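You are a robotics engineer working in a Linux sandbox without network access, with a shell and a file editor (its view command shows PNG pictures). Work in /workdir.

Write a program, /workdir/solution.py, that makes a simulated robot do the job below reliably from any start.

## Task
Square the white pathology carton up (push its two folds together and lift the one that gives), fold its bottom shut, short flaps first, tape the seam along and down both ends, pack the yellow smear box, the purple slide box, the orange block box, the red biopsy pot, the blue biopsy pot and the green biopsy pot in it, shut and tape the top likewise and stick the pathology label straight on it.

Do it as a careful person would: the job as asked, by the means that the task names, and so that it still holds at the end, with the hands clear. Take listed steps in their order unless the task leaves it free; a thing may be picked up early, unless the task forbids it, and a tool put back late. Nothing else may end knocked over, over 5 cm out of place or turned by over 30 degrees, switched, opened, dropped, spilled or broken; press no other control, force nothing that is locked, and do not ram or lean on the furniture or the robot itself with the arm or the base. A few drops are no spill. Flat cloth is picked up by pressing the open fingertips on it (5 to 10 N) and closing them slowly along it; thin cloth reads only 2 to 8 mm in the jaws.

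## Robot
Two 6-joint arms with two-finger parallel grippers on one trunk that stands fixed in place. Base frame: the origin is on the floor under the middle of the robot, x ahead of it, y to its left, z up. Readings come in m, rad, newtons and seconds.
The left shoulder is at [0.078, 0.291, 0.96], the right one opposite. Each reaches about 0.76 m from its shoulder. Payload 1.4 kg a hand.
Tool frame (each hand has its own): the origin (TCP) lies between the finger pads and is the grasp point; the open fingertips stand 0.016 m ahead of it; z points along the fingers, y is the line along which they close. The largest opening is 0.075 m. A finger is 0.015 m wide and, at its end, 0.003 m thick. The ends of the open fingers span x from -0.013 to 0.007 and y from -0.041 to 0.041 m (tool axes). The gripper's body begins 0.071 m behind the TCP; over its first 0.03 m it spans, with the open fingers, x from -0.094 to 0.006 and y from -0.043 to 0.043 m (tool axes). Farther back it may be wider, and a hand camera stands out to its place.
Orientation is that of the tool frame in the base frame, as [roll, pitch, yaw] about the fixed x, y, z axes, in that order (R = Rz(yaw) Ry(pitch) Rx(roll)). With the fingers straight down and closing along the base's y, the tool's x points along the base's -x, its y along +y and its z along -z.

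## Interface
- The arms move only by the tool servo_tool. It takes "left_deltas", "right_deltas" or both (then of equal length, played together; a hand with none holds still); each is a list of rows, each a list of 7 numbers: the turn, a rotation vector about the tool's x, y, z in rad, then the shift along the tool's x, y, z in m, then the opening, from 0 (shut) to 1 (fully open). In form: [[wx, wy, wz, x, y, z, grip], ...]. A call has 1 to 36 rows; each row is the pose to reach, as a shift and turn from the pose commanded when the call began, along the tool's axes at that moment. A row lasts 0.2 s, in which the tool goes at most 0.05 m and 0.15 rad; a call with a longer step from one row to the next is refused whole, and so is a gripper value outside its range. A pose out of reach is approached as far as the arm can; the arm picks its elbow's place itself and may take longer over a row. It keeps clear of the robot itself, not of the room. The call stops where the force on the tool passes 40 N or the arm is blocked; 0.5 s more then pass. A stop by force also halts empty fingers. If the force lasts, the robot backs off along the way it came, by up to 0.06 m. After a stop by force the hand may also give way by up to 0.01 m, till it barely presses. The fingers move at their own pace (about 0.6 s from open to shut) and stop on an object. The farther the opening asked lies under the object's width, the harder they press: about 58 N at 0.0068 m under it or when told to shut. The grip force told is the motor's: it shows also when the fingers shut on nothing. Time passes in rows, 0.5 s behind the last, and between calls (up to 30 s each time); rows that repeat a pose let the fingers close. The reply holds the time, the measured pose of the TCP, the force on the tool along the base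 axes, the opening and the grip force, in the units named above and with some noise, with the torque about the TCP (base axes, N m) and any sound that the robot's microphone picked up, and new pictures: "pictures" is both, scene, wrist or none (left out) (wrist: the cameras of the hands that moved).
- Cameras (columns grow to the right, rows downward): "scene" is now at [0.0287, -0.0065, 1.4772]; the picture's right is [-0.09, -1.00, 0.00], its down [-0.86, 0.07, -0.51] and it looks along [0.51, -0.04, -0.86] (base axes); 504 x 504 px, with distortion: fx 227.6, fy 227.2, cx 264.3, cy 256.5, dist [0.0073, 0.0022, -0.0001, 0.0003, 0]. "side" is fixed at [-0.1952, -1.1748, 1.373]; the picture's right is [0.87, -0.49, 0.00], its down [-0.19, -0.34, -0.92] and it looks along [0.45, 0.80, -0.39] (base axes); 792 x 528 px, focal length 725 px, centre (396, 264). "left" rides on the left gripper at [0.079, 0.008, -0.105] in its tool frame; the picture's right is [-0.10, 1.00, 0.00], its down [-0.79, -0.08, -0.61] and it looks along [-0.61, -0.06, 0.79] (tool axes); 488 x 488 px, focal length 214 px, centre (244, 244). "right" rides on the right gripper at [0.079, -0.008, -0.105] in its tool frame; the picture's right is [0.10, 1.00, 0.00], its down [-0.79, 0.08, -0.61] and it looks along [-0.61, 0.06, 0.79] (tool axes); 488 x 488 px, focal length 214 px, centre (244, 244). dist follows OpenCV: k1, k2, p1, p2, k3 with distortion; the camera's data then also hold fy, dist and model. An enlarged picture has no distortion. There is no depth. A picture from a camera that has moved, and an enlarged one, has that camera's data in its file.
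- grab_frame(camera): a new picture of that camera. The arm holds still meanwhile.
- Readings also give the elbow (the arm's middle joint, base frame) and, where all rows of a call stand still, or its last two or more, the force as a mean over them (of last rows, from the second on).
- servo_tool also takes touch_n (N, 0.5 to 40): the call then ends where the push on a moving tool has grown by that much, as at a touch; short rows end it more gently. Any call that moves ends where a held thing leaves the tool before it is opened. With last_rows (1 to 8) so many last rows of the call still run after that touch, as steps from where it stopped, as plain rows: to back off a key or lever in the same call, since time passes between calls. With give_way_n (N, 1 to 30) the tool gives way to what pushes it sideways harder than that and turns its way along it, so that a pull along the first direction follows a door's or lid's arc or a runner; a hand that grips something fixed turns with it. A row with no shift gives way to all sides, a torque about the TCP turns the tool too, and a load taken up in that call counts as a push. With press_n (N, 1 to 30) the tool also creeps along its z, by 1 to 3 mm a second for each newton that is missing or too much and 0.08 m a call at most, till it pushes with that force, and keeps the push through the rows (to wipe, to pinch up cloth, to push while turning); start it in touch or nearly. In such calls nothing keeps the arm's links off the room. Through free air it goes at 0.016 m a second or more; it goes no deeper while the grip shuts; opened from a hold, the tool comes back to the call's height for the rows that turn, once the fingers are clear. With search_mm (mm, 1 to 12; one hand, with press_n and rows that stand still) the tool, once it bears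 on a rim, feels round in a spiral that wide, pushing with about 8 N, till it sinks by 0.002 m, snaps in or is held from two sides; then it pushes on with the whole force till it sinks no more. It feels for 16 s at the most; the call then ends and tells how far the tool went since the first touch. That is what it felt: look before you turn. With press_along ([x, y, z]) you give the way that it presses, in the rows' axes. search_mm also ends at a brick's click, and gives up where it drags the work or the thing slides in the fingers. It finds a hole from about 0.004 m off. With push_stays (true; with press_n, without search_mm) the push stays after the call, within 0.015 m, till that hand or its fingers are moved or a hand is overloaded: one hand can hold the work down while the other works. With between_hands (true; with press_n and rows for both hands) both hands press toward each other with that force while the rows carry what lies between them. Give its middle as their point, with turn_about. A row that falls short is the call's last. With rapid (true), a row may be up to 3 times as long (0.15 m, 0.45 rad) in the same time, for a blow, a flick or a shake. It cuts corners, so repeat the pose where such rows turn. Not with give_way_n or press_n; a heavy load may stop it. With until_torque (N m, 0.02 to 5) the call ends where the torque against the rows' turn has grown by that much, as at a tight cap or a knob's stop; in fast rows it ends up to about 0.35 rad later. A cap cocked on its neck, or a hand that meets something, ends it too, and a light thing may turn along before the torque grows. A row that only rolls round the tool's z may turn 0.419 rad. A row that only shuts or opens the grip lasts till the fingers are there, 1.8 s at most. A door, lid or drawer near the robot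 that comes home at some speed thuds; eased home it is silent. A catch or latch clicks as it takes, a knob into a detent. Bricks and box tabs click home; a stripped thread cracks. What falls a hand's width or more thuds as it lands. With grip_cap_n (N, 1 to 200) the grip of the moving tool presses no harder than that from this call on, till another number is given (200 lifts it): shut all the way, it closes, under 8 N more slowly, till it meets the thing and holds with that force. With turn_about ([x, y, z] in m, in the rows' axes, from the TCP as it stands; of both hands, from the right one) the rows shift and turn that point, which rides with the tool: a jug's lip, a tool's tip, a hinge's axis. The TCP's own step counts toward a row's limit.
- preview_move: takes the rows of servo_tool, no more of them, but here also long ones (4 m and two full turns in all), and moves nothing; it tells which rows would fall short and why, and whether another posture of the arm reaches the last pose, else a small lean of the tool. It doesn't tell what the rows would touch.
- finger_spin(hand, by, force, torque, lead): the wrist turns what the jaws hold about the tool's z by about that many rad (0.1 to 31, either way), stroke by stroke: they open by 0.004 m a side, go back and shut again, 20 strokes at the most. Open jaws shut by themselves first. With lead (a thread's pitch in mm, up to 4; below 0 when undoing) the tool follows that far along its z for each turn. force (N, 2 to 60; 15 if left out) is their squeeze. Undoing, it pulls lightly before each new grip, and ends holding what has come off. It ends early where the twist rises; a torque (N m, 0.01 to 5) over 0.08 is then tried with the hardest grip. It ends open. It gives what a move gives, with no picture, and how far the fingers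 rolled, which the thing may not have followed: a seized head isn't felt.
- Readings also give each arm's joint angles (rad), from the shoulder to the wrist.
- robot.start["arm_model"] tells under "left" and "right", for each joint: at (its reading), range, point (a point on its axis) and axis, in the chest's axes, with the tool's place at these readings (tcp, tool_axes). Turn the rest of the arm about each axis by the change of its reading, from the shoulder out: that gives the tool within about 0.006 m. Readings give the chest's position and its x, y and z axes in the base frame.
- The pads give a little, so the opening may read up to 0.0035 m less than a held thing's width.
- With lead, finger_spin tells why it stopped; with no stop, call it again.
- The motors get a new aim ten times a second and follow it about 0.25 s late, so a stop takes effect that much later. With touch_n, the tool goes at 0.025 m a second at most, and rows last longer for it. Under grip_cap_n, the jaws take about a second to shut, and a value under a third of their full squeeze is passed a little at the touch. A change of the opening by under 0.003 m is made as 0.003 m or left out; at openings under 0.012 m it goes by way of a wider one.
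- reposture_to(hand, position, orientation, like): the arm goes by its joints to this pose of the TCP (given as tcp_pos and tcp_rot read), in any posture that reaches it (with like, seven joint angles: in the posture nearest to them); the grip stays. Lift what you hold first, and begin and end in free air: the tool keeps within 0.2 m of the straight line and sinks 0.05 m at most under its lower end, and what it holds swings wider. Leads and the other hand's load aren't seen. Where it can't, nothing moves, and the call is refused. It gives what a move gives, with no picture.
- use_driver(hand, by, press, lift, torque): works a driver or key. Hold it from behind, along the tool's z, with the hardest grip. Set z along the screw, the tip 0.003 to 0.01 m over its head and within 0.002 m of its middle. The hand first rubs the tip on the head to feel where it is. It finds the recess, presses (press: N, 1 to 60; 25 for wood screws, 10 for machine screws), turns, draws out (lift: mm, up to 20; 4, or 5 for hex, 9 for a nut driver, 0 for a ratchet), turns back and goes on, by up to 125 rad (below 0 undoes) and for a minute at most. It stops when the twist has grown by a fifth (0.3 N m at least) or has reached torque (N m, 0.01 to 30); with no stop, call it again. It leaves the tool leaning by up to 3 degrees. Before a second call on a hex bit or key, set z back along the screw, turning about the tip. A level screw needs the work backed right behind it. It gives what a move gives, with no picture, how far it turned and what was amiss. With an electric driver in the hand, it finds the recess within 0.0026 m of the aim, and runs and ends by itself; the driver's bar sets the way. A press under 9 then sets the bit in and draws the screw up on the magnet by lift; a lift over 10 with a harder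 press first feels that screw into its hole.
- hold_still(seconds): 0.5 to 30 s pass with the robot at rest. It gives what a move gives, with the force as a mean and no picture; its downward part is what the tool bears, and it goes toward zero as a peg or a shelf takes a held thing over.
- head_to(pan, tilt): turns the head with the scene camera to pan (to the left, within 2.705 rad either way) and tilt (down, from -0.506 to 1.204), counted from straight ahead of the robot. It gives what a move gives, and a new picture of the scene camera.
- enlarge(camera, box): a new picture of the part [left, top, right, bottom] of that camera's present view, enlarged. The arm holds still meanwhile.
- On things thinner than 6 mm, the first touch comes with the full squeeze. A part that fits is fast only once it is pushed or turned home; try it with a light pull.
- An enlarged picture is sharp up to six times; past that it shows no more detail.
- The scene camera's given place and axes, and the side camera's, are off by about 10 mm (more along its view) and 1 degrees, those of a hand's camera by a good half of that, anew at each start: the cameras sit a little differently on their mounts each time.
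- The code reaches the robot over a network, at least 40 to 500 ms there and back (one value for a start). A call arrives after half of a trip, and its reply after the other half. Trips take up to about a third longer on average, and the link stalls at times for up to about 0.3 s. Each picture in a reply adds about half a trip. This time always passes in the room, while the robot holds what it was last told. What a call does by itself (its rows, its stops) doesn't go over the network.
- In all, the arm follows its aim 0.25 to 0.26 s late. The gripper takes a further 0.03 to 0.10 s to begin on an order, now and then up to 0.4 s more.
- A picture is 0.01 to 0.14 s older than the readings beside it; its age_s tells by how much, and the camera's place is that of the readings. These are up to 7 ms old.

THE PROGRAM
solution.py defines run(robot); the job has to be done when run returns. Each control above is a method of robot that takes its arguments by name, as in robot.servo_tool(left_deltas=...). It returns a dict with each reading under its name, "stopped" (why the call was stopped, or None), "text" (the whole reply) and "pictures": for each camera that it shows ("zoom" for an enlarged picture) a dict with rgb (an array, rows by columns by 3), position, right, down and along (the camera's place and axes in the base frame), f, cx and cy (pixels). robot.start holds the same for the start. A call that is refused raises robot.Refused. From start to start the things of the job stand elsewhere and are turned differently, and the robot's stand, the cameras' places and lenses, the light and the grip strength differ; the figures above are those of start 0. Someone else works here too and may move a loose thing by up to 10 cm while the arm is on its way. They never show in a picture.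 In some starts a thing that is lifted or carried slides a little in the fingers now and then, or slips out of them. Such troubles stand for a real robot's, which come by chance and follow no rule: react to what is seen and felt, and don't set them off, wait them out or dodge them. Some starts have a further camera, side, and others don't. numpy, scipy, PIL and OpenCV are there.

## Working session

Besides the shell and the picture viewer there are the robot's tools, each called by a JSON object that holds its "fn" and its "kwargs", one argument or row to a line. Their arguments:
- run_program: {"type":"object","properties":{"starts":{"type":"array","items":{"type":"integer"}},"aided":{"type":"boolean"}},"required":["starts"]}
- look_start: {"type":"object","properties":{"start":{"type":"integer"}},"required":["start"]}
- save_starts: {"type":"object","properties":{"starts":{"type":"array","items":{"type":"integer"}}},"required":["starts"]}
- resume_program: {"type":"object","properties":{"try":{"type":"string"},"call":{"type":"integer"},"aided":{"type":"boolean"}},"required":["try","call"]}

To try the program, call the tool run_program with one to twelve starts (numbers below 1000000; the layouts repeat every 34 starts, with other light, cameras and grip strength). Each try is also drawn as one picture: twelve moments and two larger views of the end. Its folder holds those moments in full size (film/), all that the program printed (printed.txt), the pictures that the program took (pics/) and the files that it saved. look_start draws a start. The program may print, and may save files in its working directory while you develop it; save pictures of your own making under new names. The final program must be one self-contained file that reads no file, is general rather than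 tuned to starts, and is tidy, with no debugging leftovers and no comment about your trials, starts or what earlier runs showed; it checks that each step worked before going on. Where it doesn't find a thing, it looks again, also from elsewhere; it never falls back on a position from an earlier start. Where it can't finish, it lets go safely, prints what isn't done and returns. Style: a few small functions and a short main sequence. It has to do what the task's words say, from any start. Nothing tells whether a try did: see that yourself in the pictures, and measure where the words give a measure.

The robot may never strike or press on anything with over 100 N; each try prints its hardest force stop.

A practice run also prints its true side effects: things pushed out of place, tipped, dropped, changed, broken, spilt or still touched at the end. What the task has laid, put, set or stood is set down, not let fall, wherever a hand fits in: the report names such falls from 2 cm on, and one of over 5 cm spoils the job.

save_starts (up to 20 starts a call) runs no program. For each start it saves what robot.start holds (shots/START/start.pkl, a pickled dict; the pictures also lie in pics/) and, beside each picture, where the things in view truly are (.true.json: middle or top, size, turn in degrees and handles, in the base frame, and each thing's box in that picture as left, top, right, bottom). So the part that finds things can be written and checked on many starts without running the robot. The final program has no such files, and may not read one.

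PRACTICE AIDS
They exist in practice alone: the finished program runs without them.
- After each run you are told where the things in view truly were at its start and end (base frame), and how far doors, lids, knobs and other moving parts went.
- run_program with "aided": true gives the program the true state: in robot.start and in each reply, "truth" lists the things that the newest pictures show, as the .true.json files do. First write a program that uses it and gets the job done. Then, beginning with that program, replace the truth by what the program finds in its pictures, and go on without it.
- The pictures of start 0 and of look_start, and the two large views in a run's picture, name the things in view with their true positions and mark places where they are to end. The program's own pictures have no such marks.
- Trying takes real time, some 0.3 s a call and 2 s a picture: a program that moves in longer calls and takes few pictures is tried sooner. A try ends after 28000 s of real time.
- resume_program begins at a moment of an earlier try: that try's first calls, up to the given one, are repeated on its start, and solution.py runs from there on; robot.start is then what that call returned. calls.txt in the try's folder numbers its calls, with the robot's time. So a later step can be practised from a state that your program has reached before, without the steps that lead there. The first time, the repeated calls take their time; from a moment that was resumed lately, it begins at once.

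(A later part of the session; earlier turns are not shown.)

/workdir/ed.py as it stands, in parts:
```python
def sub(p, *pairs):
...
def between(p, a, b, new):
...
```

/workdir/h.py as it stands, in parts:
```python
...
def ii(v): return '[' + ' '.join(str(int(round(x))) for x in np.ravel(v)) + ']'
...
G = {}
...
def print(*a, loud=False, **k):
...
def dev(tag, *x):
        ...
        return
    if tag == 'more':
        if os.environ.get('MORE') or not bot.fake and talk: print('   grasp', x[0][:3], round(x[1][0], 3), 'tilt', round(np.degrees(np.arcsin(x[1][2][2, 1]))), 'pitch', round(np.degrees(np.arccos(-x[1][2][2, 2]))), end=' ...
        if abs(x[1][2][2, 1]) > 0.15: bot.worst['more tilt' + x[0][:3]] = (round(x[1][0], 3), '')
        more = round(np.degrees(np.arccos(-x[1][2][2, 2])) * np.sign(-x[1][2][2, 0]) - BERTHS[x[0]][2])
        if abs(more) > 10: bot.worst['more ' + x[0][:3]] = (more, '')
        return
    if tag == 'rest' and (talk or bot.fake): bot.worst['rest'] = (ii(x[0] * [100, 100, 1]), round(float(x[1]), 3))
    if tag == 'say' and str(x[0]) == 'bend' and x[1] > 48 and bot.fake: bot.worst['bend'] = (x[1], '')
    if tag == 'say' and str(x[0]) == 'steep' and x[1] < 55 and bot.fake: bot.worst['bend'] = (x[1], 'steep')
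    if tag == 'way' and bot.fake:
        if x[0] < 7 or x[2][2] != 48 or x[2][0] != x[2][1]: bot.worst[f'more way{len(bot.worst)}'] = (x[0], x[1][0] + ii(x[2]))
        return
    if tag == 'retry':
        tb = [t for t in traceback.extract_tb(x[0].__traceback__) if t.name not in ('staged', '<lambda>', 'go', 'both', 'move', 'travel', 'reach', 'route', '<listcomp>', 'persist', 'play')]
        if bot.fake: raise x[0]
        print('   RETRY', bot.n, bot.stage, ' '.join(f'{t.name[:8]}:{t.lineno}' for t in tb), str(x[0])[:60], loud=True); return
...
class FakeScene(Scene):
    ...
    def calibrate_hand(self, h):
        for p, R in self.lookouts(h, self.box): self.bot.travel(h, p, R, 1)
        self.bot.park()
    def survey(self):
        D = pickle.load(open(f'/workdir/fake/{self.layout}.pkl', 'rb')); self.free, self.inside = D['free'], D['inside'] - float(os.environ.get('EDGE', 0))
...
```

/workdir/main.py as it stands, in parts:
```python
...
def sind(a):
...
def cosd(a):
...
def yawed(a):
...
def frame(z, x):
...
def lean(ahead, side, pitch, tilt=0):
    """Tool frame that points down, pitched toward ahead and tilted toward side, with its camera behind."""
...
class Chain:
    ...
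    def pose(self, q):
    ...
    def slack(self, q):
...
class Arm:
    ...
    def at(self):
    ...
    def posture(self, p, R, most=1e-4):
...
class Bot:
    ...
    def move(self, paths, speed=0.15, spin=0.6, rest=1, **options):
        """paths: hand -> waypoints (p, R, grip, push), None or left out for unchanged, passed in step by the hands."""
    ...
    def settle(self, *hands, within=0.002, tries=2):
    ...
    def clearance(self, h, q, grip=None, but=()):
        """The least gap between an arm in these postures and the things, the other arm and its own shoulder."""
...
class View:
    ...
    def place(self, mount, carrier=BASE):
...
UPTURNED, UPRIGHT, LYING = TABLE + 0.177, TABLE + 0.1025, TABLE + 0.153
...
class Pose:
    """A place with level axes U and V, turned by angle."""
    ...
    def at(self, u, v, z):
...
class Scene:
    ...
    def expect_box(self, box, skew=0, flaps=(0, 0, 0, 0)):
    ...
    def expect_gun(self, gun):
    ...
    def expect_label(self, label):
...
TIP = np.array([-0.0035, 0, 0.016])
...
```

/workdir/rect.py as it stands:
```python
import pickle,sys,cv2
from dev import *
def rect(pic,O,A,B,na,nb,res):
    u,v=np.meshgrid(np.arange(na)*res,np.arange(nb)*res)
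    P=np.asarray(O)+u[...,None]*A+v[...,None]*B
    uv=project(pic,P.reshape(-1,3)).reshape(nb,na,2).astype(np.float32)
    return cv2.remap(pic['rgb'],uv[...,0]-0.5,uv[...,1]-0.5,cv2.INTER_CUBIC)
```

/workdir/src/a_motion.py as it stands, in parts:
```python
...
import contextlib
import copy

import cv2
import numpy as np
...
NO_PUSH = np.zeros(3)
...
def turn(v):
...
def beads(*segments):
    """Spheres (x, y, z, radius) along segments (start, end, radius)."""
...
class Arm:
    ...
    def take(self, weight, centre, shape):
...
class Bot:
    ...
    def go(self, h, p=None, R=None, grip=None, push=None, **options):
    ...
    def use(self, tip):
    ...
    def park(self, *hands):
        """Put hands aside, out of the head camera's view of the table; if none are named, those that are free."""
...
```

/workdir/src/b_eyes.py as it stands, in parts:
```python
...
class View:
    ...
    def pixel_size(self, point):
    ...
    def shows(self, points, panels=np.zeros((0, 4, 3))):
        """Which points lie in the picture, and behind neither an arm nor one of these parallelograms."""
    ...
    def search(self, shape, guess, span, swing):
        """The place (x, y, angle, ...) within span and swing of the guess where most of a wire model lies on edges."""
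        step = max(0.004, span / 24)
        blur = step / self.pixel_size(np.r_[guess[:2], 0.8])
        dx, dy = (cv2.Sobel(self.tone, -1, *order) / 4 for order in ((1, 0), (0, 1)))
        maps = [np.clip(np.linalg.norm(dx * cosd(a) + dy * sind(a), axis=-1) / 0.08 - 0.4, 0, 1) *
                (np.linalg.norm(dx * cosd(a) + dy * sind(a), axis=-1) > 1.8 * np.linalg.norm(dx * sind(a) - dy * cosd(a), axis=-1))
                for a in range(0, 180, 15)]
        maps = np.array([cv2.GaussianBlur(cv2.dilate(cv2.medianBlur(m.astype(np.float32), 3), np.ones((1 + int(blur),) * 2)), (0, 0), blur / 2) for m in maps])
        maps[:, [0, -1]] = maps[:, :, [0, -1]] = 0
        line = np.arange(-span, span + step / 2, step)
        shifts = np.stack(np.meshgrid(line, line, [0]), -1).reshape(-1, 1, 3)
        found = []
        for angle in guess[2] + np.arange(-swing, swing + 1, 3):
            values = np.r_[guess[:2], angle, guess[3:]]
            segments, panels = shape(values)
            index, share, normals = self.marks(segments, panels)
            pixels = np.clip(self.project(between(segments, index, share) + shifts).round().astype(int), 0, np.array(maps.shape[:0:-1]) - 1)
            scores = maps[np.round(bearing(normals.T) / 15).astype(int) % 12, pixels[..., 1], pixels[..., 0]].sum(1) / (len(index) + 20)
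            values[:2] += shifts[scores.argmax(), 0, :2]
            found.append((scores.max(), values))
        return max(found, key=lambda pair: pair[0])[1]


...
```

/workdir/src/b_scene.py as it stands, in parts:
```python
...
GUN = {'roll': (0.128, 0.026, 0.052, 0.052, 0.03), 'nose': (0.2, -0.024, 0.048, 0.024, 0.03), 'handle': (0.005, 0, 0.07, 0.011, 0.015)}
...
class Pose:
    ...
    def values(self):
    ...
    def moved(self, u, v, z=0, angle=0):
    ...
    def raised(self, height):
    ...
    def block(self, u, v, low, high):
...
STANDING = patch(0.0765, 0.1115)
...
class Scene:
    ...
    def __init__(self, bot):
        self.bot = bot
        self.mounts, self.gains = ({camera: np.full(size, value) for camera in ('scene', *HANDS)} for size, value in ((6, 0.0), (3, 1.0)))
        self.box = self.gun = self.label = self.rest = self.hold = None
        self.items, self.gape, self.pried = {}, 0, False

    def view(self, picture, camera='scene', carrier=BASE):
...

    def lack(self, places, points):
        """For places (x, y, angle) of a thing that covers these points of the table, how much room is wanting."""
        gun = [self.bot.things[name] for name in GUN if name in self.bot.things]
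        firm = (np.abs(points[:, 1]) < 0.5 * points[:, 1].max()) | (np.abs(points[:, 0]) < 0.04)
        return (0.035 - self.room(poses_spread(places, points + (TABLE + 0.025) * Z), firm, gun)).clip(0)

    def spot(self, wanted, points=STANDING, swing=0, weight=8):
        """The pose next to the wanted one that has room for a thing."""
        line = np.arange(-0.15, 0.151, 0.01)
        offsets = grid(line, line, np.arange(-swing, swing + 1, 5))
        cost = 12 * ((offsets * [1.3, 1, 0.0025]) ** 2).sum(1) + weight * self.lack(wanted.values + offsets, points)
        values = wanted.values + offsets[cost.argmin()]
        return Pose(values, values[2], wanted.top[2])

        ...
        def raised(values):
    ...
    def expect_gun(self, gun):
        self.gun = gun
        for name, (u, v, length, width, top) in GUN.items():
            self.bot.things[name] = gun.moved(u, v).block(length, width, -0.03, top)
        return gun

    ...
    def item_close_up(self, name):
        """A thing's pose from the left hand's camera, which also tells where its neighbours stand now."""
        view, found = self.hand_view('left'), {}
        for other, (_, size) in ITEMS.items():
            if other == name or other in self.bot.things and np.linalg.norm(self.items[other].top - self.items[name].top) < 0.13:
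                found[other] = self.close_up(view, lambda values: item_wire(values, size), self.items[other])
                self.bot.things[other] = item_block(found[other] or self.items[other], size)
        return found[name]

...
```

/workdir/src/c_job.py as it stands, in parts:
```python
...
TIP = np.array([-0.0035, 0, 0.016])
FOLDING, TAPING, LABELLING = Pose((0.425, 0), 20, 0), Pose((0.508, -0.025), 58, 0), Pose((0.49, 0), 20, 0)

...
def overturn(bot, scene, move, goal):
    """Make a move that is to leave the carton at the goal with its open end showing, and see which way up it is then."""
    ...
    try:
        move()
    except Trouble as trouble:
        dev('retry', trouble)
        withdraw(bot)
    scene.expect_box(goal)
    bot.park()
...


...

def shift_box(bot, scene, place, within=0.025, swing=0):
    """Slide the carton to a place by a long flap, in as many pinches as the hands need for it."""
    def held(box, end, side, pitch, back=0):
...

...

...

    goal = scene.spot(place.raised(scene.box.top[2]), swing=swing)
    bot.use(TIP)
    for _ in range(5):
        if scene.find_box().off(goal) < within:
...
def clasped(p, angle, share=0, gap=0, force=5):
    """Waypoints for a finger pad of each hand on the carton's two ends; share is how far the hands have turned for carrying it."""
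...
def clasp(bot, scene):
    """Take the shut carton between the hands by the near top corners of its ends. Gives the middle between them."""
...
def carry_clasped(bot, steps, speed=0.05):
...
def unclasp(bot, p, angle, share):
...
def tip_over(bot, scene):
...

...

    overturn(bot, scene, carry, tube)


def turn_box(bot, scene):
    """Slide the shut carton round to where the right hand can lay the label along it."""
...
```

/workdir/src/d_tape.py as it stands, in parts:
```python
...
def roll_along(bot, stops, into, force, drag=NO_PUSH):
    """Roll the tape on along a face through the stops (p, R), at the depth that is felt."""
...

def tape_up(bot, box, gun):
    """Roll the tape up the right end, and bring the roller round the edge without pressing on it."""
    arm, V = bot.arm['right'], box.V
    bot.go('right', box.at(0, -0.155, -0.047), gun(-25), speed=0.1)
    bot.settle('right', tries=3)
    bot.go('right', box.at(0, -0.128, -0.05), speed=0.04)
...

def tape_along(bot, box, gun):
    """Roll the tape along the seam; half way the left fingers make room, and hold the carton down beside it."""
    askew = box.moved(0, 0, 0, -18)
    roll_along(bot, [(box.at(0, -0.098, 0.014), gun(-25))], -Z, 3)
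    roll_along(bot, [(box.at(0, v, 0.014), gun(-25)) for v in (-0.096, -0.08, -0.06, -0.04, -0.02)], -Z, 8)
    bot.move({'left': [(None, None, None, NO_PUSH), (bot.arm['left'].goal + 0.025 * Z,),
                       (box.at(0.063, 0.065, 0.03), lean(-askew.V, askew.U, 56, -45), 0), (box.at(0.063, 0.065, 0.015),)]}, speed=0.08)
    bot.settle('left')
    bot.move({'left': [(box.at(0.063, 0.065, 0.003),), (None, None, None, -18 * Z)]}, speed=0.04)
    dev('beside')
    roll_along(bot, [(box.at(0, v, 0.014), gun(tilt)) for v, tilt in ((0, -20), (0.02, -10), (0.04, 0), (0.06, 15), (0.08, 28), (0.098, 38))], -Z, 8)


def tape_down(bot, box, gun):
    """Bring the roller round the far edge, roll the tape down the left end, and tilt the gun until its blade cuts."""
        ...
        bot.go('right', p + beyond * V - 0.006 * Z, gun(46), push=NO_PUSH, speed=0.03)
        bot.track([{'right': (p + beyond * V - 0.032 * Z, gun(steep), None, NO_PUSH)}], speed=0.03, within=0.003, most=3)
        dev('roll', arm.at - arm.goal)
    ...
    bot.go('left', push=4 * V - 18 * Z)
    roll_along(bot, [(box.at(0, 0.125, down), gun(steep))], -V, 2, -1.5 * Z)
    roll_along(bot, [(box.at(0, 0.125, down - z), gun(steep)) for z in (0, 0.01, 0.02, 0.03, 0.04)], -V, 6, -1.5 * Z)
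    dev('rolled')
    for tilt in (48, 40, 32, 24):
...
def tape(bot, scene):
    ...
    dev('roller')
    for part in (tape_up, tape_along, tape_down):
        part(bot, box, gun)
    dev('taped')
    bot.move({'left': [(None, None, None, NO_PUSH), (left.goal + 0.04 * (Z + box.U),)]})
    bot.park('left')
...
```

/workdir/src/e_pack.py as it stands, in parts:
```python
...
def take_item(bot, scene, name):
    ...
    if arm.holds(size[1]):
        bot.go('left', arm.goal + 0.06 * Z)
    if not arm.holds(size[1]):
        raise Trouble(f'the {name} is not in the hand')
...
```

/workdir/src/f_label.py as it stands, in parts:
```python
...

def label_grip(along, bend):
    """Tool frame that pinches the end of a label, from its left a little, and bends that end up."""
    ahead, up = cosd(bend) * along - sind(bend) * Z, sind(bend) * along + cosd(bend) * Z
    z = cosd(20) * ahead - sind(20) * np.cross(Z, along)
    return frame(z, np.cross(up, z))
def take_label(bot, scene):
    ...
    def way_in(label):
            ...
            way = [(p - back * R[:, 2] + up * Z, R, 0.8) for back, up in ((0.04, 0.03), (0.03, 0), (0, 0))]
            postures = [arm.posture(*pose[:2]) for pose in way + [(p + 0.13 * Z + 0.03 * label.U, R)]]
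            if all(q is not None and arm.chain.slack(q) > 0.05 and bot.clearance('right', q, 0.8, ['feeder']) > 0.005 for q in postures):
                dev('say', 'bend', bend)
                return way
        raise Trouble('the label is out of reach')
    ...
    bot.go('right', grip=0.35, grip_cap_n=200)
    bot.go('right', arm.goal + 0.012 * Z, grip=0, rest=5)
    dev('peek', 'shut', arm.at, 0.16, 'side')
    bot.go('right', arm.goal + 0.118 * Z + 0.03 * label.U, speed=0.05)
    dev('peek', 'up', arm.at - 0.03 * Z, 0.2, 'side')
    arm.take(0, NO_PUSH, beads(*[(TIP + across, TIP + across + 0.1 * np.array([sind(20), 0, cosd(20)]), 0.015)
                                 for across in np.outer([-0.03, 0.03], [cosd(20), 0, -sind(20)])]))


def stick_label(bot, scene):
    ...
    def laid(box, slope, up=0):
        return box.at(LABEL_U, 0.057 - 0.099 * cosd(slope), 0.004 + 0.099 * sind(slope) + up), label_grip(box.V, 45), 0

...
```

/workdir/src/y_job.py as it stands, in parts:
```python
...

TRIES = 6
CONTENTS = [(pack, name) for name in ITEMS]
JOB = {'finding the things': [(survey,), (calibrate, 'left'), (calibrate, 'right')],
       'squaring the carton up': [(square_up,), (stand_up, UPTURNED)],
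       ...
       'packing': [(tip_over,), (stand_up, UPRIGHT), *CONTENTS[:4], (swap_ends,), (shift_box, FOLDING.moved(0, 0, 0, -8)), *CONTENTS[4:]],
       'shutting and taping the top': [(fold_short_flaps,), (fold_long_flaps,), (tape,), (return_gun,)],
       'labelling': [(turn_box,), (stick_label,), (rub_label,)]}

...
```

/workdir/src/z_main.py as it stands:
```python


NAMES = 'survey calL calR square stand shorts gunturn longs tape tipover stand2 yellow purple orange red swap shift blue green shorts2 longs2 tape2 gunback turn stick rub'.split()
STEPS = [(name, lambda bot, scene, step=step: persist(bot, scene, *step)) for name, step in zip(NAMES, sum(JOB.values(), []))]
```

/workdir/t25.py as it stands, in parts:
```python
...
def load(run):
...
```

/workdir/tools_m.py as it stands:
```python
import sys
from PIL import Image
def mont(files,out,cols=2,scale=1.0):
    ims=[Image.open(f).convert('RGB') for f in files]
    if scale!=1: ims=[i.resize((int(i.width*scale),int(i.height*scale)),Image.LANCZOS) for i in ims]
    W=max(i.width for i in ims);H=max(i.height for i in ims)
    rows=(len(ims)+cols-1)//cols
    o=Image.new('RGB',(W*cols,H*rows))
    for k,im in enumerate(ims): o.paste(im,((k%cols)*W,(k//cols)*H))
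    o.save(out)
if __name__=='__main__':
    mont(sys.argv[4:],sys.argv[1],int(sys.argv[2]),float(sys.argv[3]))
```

View /workdir/v/a.png

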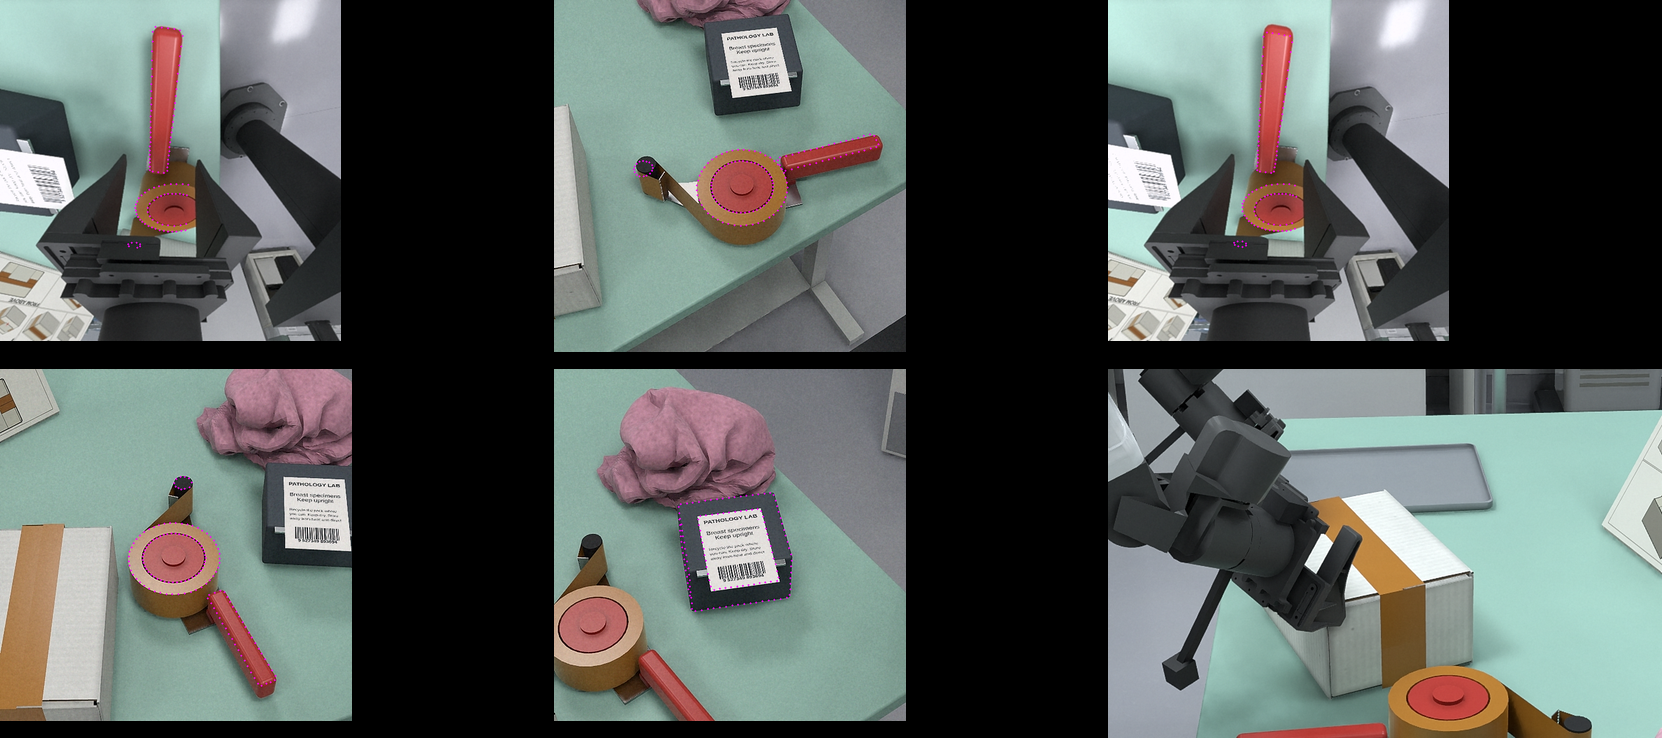

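```bash
cd /workdir && cat > s17.py <<'E'
import pickle, sys, h
from h import *
P = builtins.print
bot, scene = pickle.load(open('runs/110_start59/ck_turn.pkl', 'rb')); G.update(bot=bot, scene=scene); m.dev = lambda *a: None
arm = bot.arm['right']; arm.tip = TIP
def grip(along, bend, aside, twist=0):
    ahead, up = cosd(bend) * along - sind(bend) * Z, sind(bend) * along + cosd(bend) * Z
    z = cosd(aside) * ahead - sind(aside) * np.cross(Z, along)
    return frame(z, np.cross(up, z)) @ yawed(twist)
for ang in (10, 20, 30):
  box = Pose((0.49, 0), ang, UPRIGHT); scene.expect_box(box, 0, [90] * 4)
  for aside in (0, 10, 20, 30):
    qs = [arm.posture(box.at(-0.034, 0.057 - 0.099 * cosd(s), 0.004 + 0.099 * sind(s) + up), grip(box.V, 45, aside)) for s, up in ((52, 0.025), (28, 0), (6, 0))]
    P('lay', ang, aside, [None if q is None else (round(float(arm.chain.slack(q)), 2), round(float(bot.clearance('right', q, 0, ['carton'])), 3)) for q in qs])
for n in range(34):
    D = pickle.load(open(f'fake/{n}.pkl', 'rb')); label = D['label']; scene.expect_label(label); scene.expect_gun(D['gun']); out = []
    for aside in (30, 20, 10, 0):
        best = None
        for bend in (40, 48, 56, 64, 72):
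            R = grip(label.U, bend, aside)
            p = label.at(0.014 * cosd(bend) + 0.018 * sind(bend) - 0.057, 0, 0.018 * cosd(bend) - 0.014 * sind(bend))
            way = [(p - back * R[:, 2] + up * Z, R, 0.8) for back, up in ((0.04, 0.03), (0.03, 0), (0, 0))]
            qs = [arm.posture(*pose[:2]) for pose in way + [(p + 0.13 * Z + 0.03 * label.U, R)]]
            if all(q is not None and bot.clearance('right', q, 0.8, ['feeder']) > 0.005 for q in qs) and min(map(arm.chain.slack, qs)) > 0.05: best = bend, round(float(min(map(arm.chain.slack, qs))), 2); break
        out.append(best)
    P(n, ii(label.values * [1000, 1000, 1]), out)
E
OMP_NUM_THREADS=1 python s17.py
```

```text
lay 10 0 [(0.28, 0.198), (0.45, 0.136), (0.55, 0.099)]
lay 10 10 [(0.7, 0.2), (0.83, 0.138), (0.82, 0.101)]
lay 10 20 [(0.94, 0.177), (0.91, 0.141), (0.89, 0.103)]
lay 10 30 [(1.06, 0.166), (1.02, 0.143), (1.0, 0.107)]
lay 20 0 [None, None, (0.12, 0.097)]
lay 20 10 [(0.41, 0.196), (0.55, 0.134), (0.63, 0.097)]
lay 20 20 [(0.82, 0.195), (0.81, 0.134), (0.8, 0.097)]
lay 20 30 [(0.91, 0.174), (0.87, 0.134), (0.86, 0.098)]
lay 30 0 [None, None, None]
lay 30 10 [None, (0.13, 0.133), (0.22, 0.096)]
lay 30 20 [(0.53, 0.191), (0.64, 0.13), (0.72, 0.092)]
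lay 30 30 [(0.79, 0.189), (0.76, 0.127), (0.75, 0.089)]
0 [476 -505 -20] [(40, 0.3), (40, 0.41), (40, 0.43), (40, 0.49)]
1 [490 -444 5] [(40, 0.34), (40, 0.4), (40, 0.51), (40, 0.66)]
2 [455 -513 -9] [(40, 0.32), (40, 0.36), (40, 0.45), (40, 0.58)]
3 [495 -456 -16] [(40, 0.24), (40, 0.36), (40, 0.42), (40, 0.46)]
4 [379 -579 29] [(40, 0.73), (40, 0.68), (40, 0.67), (40, 0.29)]
5 [454 -371 4] [(40, 0.15), (40, 0.16), (40, 0.23), (40, 0.34)]
6 [416 -459 15] [(40, 0.17), (40, 0.32), (40, 0.51), (40, 0.73)]
7 [527 -405 0] [(40, 0.45), (40, 0.47), (40, 0.52), (40, 0.61)]
8 [427 -543 -16] [(40, 0.29), (40, 0.32), (40, 0.4), (40, 0.52)]
9 [490 -513 -16] [(40, 0.41), (40, 0.47), (40, 0.51), (40, 0.59)]
10 [410 -512 17] [(40, 0.34), (40, 0.53), (40, 0.75), (40, 0.71)]
11 [464 -540 0] [(40, 0.42), (40, 0.53), (40, 0.67), (40, 0.85)]
12 [400 -431 17] [(40, 0.07), (40, 0.23), (40, 0.42), (40, 0.63)]
13 [485 -514 -11] [(40, 0.44), (40, 0.46), (40, 0.53), (40, 0.64)]
14 [495 -501 9] [(40, 0.48), (40, 0.59), (40, 0.75), (40, 0.85)]
15 [464 -390 0] [(40, 0.21), (40, 0.21), (40, 0.26), (40, 0.36)]
16 [486 -575 17] [(40, 0.75), (40, 0.94), (40, 0.82), (40, 0.73)]
17 [430 -520 -31] [(40, 0.09), (40, 0.25), (40, 0.29), (40, 0.31)]
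18 [476 -475 -10] [(40, 0.36), (40, 0.36), (40, 0.41), (40, 0.51)]
19 [309 -401 -27] [None, None, (64, 0.18), (64, 0.17)]
20 [364 -340 0] [(56, 0.11), (56, 0.15), (56, 0.17), (48, 0.1)]
21 [462 -538 -1] [(40, 0.41), (40, 0.5), (40, 0.64), (40, 0.82)]
22 [463 -528 -1] [(40, 0.39), (40, 0.48), (40, 0.61), (40, 0.78)]
23 [492 -554 9] [(40, 0.61), (40, 0.75), (40, 0.94), (40, 0.8)]
24 [399 -506 -14] [(40, 0.12), (40, 0.15), (40, 0.24), (40, 0.36)]
25 [552 -393 -24] [None, None, (40, 0.1), (40, 0.21)]
26 [395 -444 26] [(40, 0.21), (40, 0.41), (40, 0.63), (40, 0.69)]
27 [491 -474 -6] [(40, 0.4), (40, 0.42), (40, 0.49), (40, 0.6)]
28 [466 -449 -17] [(40, 0.19), (40, 0.31), (40, 0.3), (40, 0.34)]
29 [537 -508 -13] [(40, 0.42), (40, 0.5), (40, 0.56), (40, 0.62)]
30 [382 -413 18] [(48, 0.08), (40, 0.15), (40, 0.34), (40, 0.54)]
31 [340 -571 18] [(40, 0.5), (40, 0.72), (40, 0.68), (40, 0.55)]
32 [399 -418 8] [(48, 0.1), (40, 0.08), (40, 0.23), (40, 0.41)]
33 [469 -428 -30] [None, None, (40, 0.08), (40, 0.22)]
```

```bash
cd /workdir && cat ed.py; python - <<'E'
from ed import *
sub('src/d_tape.py',
('''def tape_along(bot, box, gun):
    """Roll the tape along the seam; half way the left fingers make room, and hold the carton down beside it."""
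    askew = box.moved(0, 0, 0, -18)
''', '''def hold_down(bot, box, u, v, skew, pitch, tilt):
    """Move the left fingers to another place on the carton's top, and hold it down there."""
    askew = box.moved(0, 0, 0, skew)
    bot.move({'left': [(None, None, None, NO_PUSH), (bot.arm['left'].goal + 0.025 * Z,),
                       (box.at(u, v, 0.03), lean(-askew.V, askew.U, pitch, tilt), 0), (box.at(u, v, 0.015),)]}, speed=0.08)
    bot.settle('left')
    bot.move({'left': [(box.at(u, v, 0.003),), (None, None, None, -18 * Z)]}, speed=0.04)


def tape_along(bot, box, gun):
    """Roll the tape along the seam. The left fingers make room, and then hold near the seam again, lest the carton turn round them."""
'''),
('''    bot.move({'left': [(None, None, None, NO_PUSH), (bot.arm['left'].goal + 0.025 * Z,),
                       (box.at(0.063, 0.065, 0.03), lean(-askew.V, askew.U, 56, -45), 0), (box.at(0.063, 0.065, 0.015),)]}, speed=0.08)
    bot.settle('left')
    bot.move({'left': [(box.at(0.063, 0.065, 0.003),), (None, None, None, -18 * Z)]}, speed=0.04)
''', '''    hold_down(bot, box, 0.063, 0.065, -18, 56, -45)
'''),
('''(0.08, 28), (0.098, 38))], -Z, 8)
''', '''(0.08, 28), (0.098, 38))], -Z, 8)
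    hold_down(bot, box, 0.023, 0.028, -35, 62, -35)
    dev('behind')
'''),
('p + beyond * V - 0.032 * Z', 'p + beyond * V - 0.03 * Z'),
('''    roll_along(bot, [(box.at(0, 0.125, down), gun(steep))], -V, 2, -1.5 * Z)
    roll_along(bot, [(box.at(0, 0.125, down - z), gun(steep)) for z in (0, 0.01, 0.02, 0.03, 0.04)], -V, 6, -1.5 * Z)
''', '''    for force in (2, 6):
        roll_along(bot, [(box.at(0, 0.125, down), gun(steep))], -V, force)
    roll_along(bot, [(box.at(0, 0.125, down - z), gun(steep)) for z in (0.005, 0.012, 0.02, 0.03, 0.04)], -V, 6, -1.5 * Z)
'''),
('''    for part in (tape_up, tape_along, tape_down):
        part(bot, box, gun)
''', '''    tape_up(bot, box, gun)
    tape_along(bot, box, gun)
    scene.taped = True
    tape_down(bot, box, gun)
'''),
('''(left.goal + 0.04 * (Z + box.U),)]})''', '''(left.goal + 0.03 * Z,), (left.goal + 0.04 * Z + 0.07 * box.U,)]})'''))
sub('src/b_scene.py', ("self.items, self.gape, self.pried = {}, 0, False", "self.items, self.gape, self.pried, self.taped = {}, 0, False, False"),
('''    def lack(self, places, points):
        """For places (x, y, angle) of a thing that covers these points of the table, how much room is wanting."""
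        gun = [self.bot.things[name] for name in GUN if name in self.bot.things]
''', '''    def lack(self, places, points, avoid=()):
        """For places (x, y, angle) of a thing that covers these points of the table, how much room is wanting."""
        avoid = [*avoid, *(self.bot.things[name] for name in GUN if name in self.bot.things)]
'''), ("(TABLE + 0.025) * Z), firm, gun)).clip(0)", "(TABLE + 0.025) * Z), firm, avoid)).clip(0)"),
("def spot(self, wanted, points=STANDING, swing=0, weight=8):", "def spot(self, wanted, points=STANDING, swing=0, weight=8, avoid=()):"),
("self.lack(wanted.values + offsets, points)", "self.lack(wanted.values + offsets, points, avoid)"),
('''        self.gun = gun
        for name, (u, v, length, width, top) in GUN.items():
            self.bot.things[name] = gun.moved(u, v).block(length, width, -0.03, top)
''', '''        self.gun = gun
        self.bot.things.update(gun_blocks(gun))
'''),
("            if other == name or other in self.bot.things and np.linalg.norm(self.items[other].top - self.items[name].top) < 0.13:",
 "            top = self.items[other].top\n            if other == name or other in self.bot.things and np.linalg.norm(top - self.items[name].top) < 0.13 and view.shows(top[None])[0]:"))
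sub('src/b_eyes.py', ("blur = step / self.pixel_size(np.r_[guess[:2], 0.8])", "blur = step / max(self.pixel_size(np.r_[guess[:2], 0.8]), 2e-4)"))
E
grep -n "^def gun_wire" src/*.py; grep -A12 "gripped r\[-2 0 6\]" runs/110_start62/log.txt | cut -c1-200; ls runs/110_start62/p14[4-9]*png runs/110_start62/p15*png; python tools_m.py v/a.png 3 0.9 runs/110_start62/p14[4-9]*.png
```

```text
def sub(p, *pairs):
    p='/workdir/'+p; s=open(p).read()
    for a,b in pairs:
        assert a in s, (p,a)
        s=s.replace(a,b)
    open(p,'w').write(s)
def between(p, a, b, new):
    p='/workdir/'+p; s=open(p).read(); i=s.index(a); j=s.index(b,i+1) if b else len(s)
    open(p,'w').write(s[:i]+new+s[j:])
src/b_scene.py:116:def gun_wire(values):
   145 gripped r[-2 0 6]   NOTE 789 green ['stopped in row 3 (left hand): the held thing left the tool; the commanded pose is now the measured one']
   RETRY 789 green pack:1941 take_ite:1898 stopped in row 3 (left hand): the held thing left the tool; 
   147 inside 0   yellow[-27 6 10]t3 purple[33 2 15]t0 orange[-29 77 17]t0 red[35 81 21]t0 blue[33 -67 21]t0 green[266 501 14]t180
   grasp gre 0.015 tilt 0 pitch 36   fit 148 close 0.17/40 [535 471 -3 9] 
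   fit 149 green bi 0.00/12 [521 502 -9] 
   fit 150 green bi 0.58/57 [597 535 -9] 
   RETRY 819 green pack:1941 take_ite:1889 grip_ite:1866 approach:1178 find_ite:1120 locate:942 the green biopsy pot is not seen
   152 inside 0   yellow[-28 6 10]t3 purple[33 2 15]t0 orange[-29 77 17]t0 red[35 81 21]t0 blue[33 -67 21]t0
   grasp gre 0.015 tilt 0 pitch 36   fit 153 close 0.18/39 [530 460 -3 8] 
   fit 154 green bi 0.14/14 [544 500 -9] 
   fit 155 green bi 0.58/57 [597 535 -9] 
   RETRY 848 green pack:1941 take_ite:1889 grip_ite:1866 approach:1178 find_ite:1120 locate:942 the green biopsy pot is not seen
   157 inside 0   yellow[-28 6 10]t3 purple[33 2 15]t0 orange[-29 77 17]t0 red[35 81 21]t0 blue[33 -67 21]t0
runs/110_start62/p144_fit_close.png
runs/110_start62/p145_gripped.png
runs/110_start62/p146_fit_carton2.png
runs/110_start62/p147_inside.png
runs/110_start62/p148_fit_close.png
runs/110_start62/p149_fit_green.png
runs/110_start62/p150_fit_green.png
runs/110_start62/p151_fit_carton2.png
runs/110_start62/p152_inside.png
runs/110_start62/p153_fit_close.png
runs/110_start62/p154_fit_green.png
runs/110_start62/p155_fit_green.png
runs/110_start62/p156_fit_carton2.png
runs/110_start62/p157_inside.png
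runs/110_start62/p158_fit_close.png
runs/110_start62/p159_fit_green.png
```

View /workdir/v/a.png

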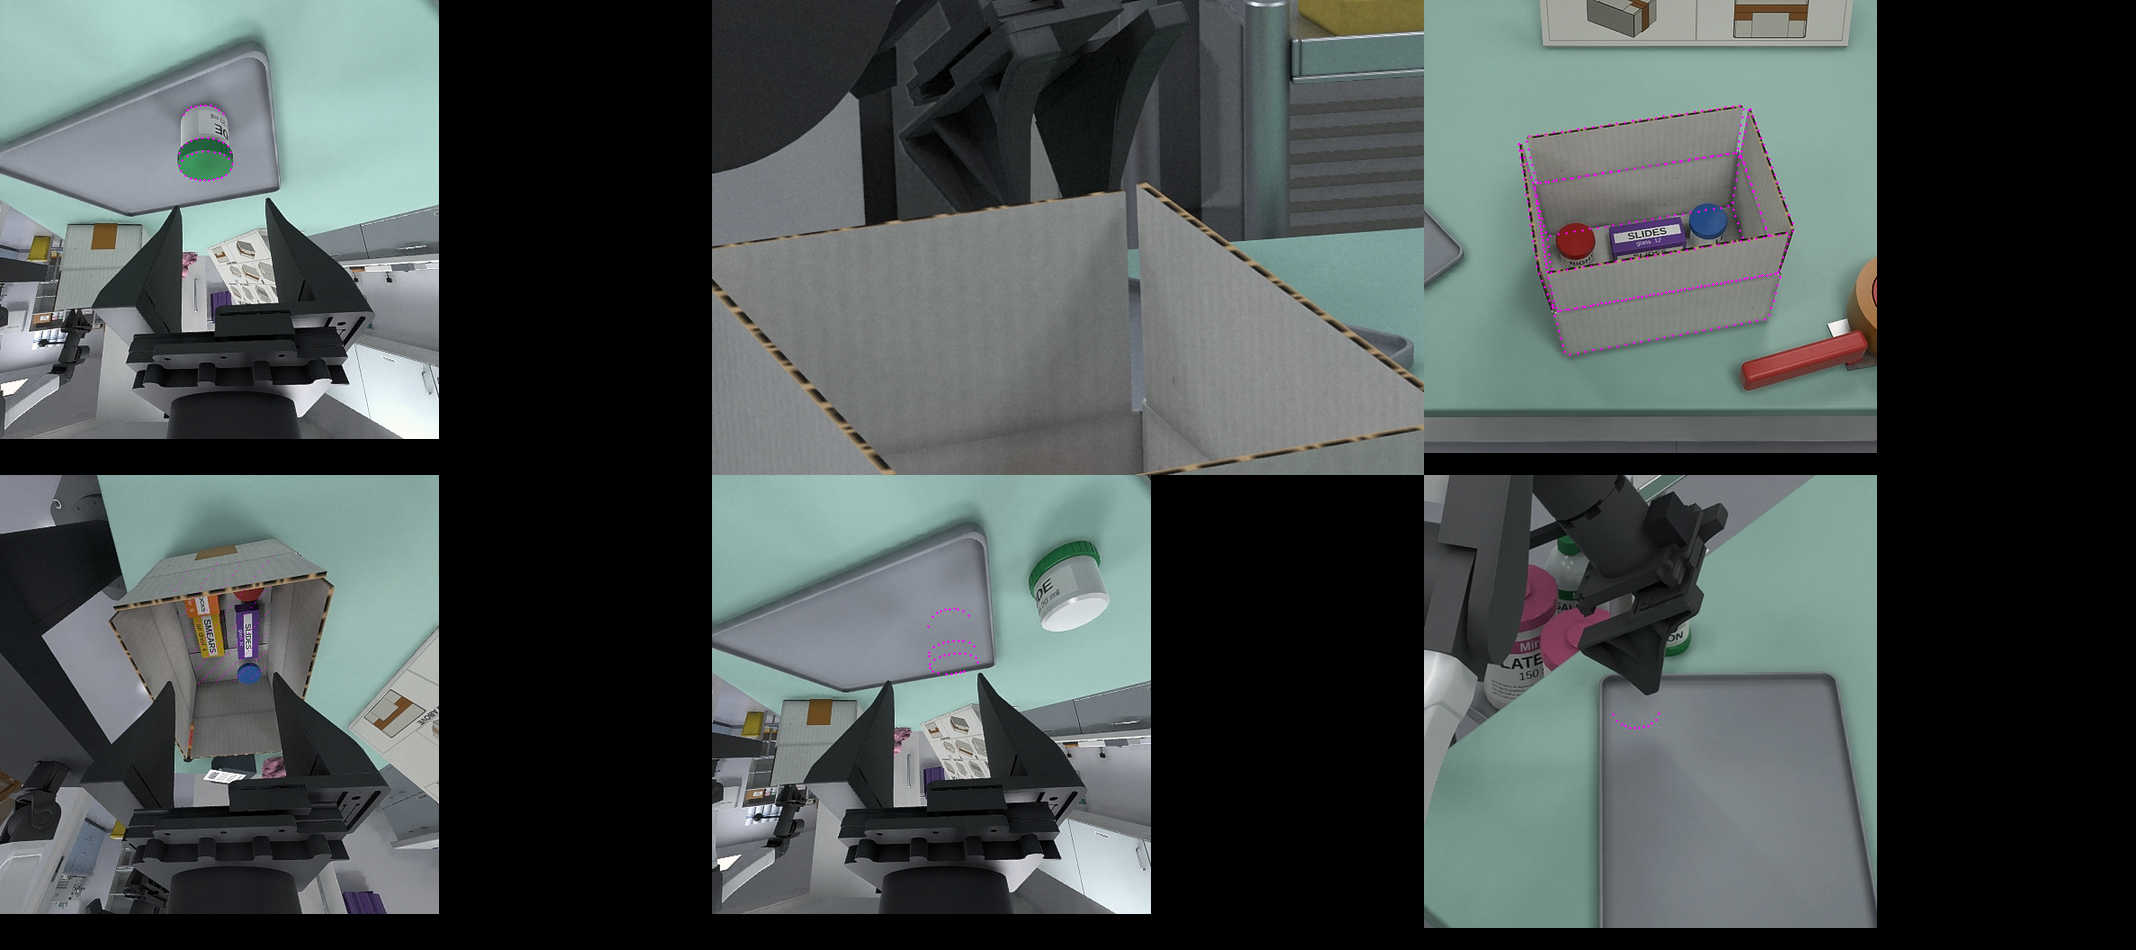

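```bash
cd /workdir && diff -rq src old_src16; grep -n "gun_blocks\|taped" src/*.py; grep " green " runs/110_start62/trace.txt | sed -n 4,22p | cut -c1-170
```

```text
Files src/b_eyes.py and old_src16/b_eyes.py differ
Files src/b_scene.py and old_src16/b_scene.py differ
Files src/d_tape.py and old_src16/d_tape.py differ
src/b_scene.py:157:        self.items, self.gape, self.pried, self.taped = {}, 0, False, False
src/b_scene.py:428:        self.bot.things.update(gun_blocks(gun))
src/d_tape.py:201:    scene.taped = True
src/d_tape.py:203:    dev('taped')
src/d_tape.py:209:        raise Trouble('the seam is not taped')
782 green grip_ite:1866 l[506 472 825]e[-2 -3 -4]F[0 0 0]w64 q[-52 95 106 112 93 -154][0 0 2 -1 0 0] 
783 green grip_ite:1866 l[507 474 829]e[0 -1 0]F[0 0 0]w64 q[-52 95 104 113 92 -155][0 0 1 0 0 0] 
784 green grip_ite:1867 l[507 476 781]e[0 1 3]F[0 0 0]w64 q[-52 102 112 99 92 -155][0 0 0 1 0 0] 
785 green grip_ite:1871 l[506 475 777]e[-1 0 -2]F[0 0 0]w64 q[-52 103 112 98 92 -154][0 0 0 -1 0 0] 
786 green grip_ite:1871 l[507 477 780]e[0 2 2]F[0 0 0]w64 q[-52 102 111 100 94 -154][0 0 -1 1 1 0] 
787 green grip_ite:1872 l[507 477 780]e[-1 2 1]F[0 0 0]w41 q[-52 103 110 100 94 -155][0 0 -2 2 1 0] 
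789 green take_ite:1898 l[510 479 852]e[3 4 13]F[0 0 0]w23 q[-52 93 99 118 94 -155][0 -2 -3 2 1 -1] 
790 green withdraw:1200 l[510 480 852]e[0 0 0]F[0 0 0]w22 q[-52 93 99 118 94 -155][0 0 0 0 0 0] 
791 green withdraw:1203 l[504 491 872]e[0 2 0]F[0 0 0]w22 q[-55 93 92 127 94 -158][0 0 1 -1 0 0] 
792 green withdraw:1203 l[499 502 894]e[1 3 2]F[0 0 0]w22 q[-57 94 80 139 94 -161][0 0 -1 1 0 -1] 
793 green withdraw:1203 l[495 512 915]e[3 3 2]F[0 0 0]w22 q[-60 98 66 150 94 -164][0 1 -3 1 0 0] 
794 green withdraw:1200 r[254 -576 992]e[0 0 0]F[0 0 0]w30 q[-102 11 159 107 151 0][0 0 0 0 0 0] 
795 green withdraw:1203 r[253 -574 1015]e[3 -2 0]F[0 0 0]w30 q[-102 11 150 115 151 0][0 0 0 -1 0 0] 
796 green withdraw:1203 r[250 -570 1040]e[3 -4 2]F[0 0 0]w30 q[-102 11 139 125 151 0][0 1 -1 -1 0 0] 
797 green withdraw:1203 r[246 -564 1062]e[2 -2 1]F[0 0 0]w30 q[-102 11 130 134 151 0][0 0 0 -1 0 1] 
798 green withdraw:1204 l[277 577 996]e[23 2 -2]F[0 0 0]w22 q[-92 29 139 121 148 -19][4 9 -11 5 -7 -22] 
799 green withdraw:1204 l[254 576 999]e[1 2 2]F[0 0 0]w22 q[-96 20 149 116 155 2][0 0 -1 0 0 -1] 
800 green withdraw:1204 r[253 -575 986]e[-1 1 0]F[0 0 0]w30 q[-102 13 159 108 150 -2][0 0 0 1 0 -1] 
803 green lies_ins:1931 l[461 201 975]e[36 144 17]F[0 0 0]w75 q[25 57 107 134 147 -55][-36 -12 13 -4 1 19] 
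```

```bash
cd /workdir && python - <<'E'
from ed import *
sub('src/b_scene.py', ('''def gun_wire(values):''', '''def gun_blocks(gun):
    return {name: gun.moved(u, v).block(length, width, -0.03, top) for name, (u, v, length, width, top) in GUN.items()}


def gun_wire(values):'''),
("self.box = self.gun = self.label = self.rest = self.hold = None", "self.box = self.gun = self.label = self.rest = self.hold = self.slant = None"))
sub('src/c_job.py', ("Pose((0.49, 0), 20, 0)", "Pose((0.49, 0), 10, 0)"),
("def shift_box(bot, scene, place, within=0.025, swing=0):\n    \"\"\"Slide the carton to a place by a long flap, in as many pinches as the hands need for it.\"\"\"",
 "def shift_box(bot, scene, place, within=0.025, swing=0, avoid=()):\n    \"\"\"Slide the carton to a place: by a long flap, in as many pinches as the hands need, or between the hands once it is taped.\"\"\""),
("goal = scene.spot(place.raised(scene.box.top[2]), swing=swing)\n    bot.use(TIP)\n", "goal = scene.spot(place.raised(scene.box.top[2]), swing=swing, avoid=avoid)\n"),
('''        bot.park()
        ways = [(h, end''', '''        if scene.taped:
            slide_clasped(bot, scene, goal)
            continue
        bot.park()
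        bot.use(TIP)
        ways = [(h, end'''),
('''    overturn(bot, scene, carry, tube)
''', '''    overturn(bot, scene, carry, tube)
    scene.taped = False
'''))
between('src/c_job.py', 'def turn_box(', None, '''def slide_clasped(bot, scene, box):
    grip, goal = clasp(bot, scene), box.moved(-0.061, 0, -0.015)
    carry_clasped(bot, [clasped(np.r_[values[:2], goal.top[2]], values[2]) for values in np.linspace(grip.values, goal.values, 6)[1:]])
    dev('turned')
    scene.expect_box(box, 0, [90] * 4)
    unclasp(bot, goal.top, goal.angle, 0)
    bot.park()


def turn_box(bot, scene):
    """Slide the shut carton round to where the right hand can lay the label along it, clear of the tape gun's own place."""
    shift_box(bot, scene, LABELLING, 0.035, avoid=gun_blocks(scene.home).values())
''')
sub('src/y_job.py', ("(tape,), (return_gun,)],\n       'labelling': [(turn_box,), (stick_label,)", "(tape,), (turn_box,), (return_gun,)],\n       'labelling': [(stick_label,)"),
('''        except Trouble as trouble:
            dev('retry', trouble)
            with contextlib.suppress(Trouble):''', '''        except MISHAPS as trouble:
            dev('retry', trouble)
            with contextlib.suppress(*MISHAPS):'''),
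("        except Trouble as trouble:\n            print(", "        except MISHAPS as trouble:\n            print("),
("TRIES = 6\n", "TRIES = 6\nMISHAPS = Trouble, ValueError, IndexError, cv2.error\n"))
sub('src/z_main.py', ('gunback turn', 'turn gunback'))
sub('src/e_pack.py', ("        bot.go('left', arm.goal + 0.06 * Z)\n    if not", "        bot.go('left', arm.goal + 0.06 * Z, speed=0.05)\n    if not"))
sub('src/f_label.py',
('''def label_grip(along, bend):
    """Tool frame that pinches the end of a label, from its left a little, and bends that end up."""''', '''def label_grip(along, bend, slant):
    """Tool frame that pinches the end of a label, slanting in from its left, and bends that end up."""'''),
("z = cosd(20) * ahead - sind(20) * np.cross(Z, along)", "z = cosd(slant) * ahead - sind(slant) * np.cross(Z, along)"),
('''        for bend in (40, 48, 56, 64, 72):
            R = label_grip(label.U, bend)
''', '''        for most, bend, slant in itertools.product((1e-4, 0.003, 0.006), (40, 48, 56, 64, 72), (10, 0, 22)):
            R = label_grip(label.U, bend, slant)
'''),
('''            postures = [arm.posture(*pose[:2]) for pose in way + [(p + 0.13 * Z + 0.03 * label.U, R)]]
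            if all(q is not None and arm.chain.slack(q) > 0.05 and bot.clearance('right', q, 0.8, ['feeder']) > 0.005 for q in postures):
                dev('say', 'bend', bend)
''', '''            postures = (arm.posture(*pose[:2], most) for pose in way + [(p + 0.13 * Z + 0.03 * label.U, R)])
            if all(q is not None and arm.chain.slack(q) + 20 * most > 0.08 and bot.clearance('right', q, 0.8, ['feeder']) > 0.005 for q in postures):
                dev('say', 'bend', bend, slant, most)
                scene.slant = slant
'''),
('''    bot.go('right', arm.goal + 0.012 * Z, grip=0, rest=5)
''', '''    bot.go('right', arm.goal + 0.009 * Z, rest=2)
    bot.go('right', arm.goal + 0.003 * Z, grip=0, rest=5)
'''),
('''    arm.take(0, NO_PUSH, beads(*[(TIP + across, TIP + across + 0.1 * np.array([sind(20), 0, cosd(20)]), 0.015)
                                 for across in np.outer([-0.03, 0.03], [cosd(20), 0, -sind(20)])]))
''', '''    across, _, along = turn([0, np.radians(scene.slant), 0]).T
    arm.take(0, NO_PUSH, beads(*[(TIP + side * across, TIP + side * across + 0.1 * along, 0.015) for side in (-0.03, 0.03)]))
'''),
("label_grip(box.V, 45), 0", "label_grip(box.V, 45, scene.slant), 0"))
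sub('src/a_motion.py', ("import copy\n", "import copy\nimport itertools\n"))
sub('h.py', ("if tag == 'say' and str(x[0]) == 'bend' and x[1] > 48 and bot.fake: bot.worst['bend'] = (x[1], '')", "if tag == 'say' and str(x[0]) == 'bend' and (x[1] > 48 or x[2] != 10 or x[3] > 0.001) and bot.fake: bot.worst['bend'] = (x[1], str(x[2:]))"))
E
NOROUTE=1 CUT=330 TAIL=40 G=-0.012 S=0 ./go.sh "" rub "all" all
```

```text
1 | yellow more yel=11@
5 | gunturn rest=[30 -39 69]@0.013
19 | stick bend=64@(10, 0.0001)
20 | stick bend=48@(0, 0.0001)
23 | stand more stand=r[-1 55 0 1]@0.004 | longs more way0=7@l[1 -1 48] | yellow dev=5@lput_item:1933 | purple dev=7@lput_item:1937 | orange dev=5@lput_item:1933 | red dev=5@lput_item:1933 | blue dev=8@lput_item:1943 | green dev=8@lput_item:1943
25 | purple more pur=21@
28 | yellow more yel=11@
31 | orange more ora=-20@
32 | gunturn rest=[26 -10 -59]@0.009
33 | gunturn rest=[35 -39 58]@0.012 | purple more tiltpur=-0.041@ | purple more pur=27@
```

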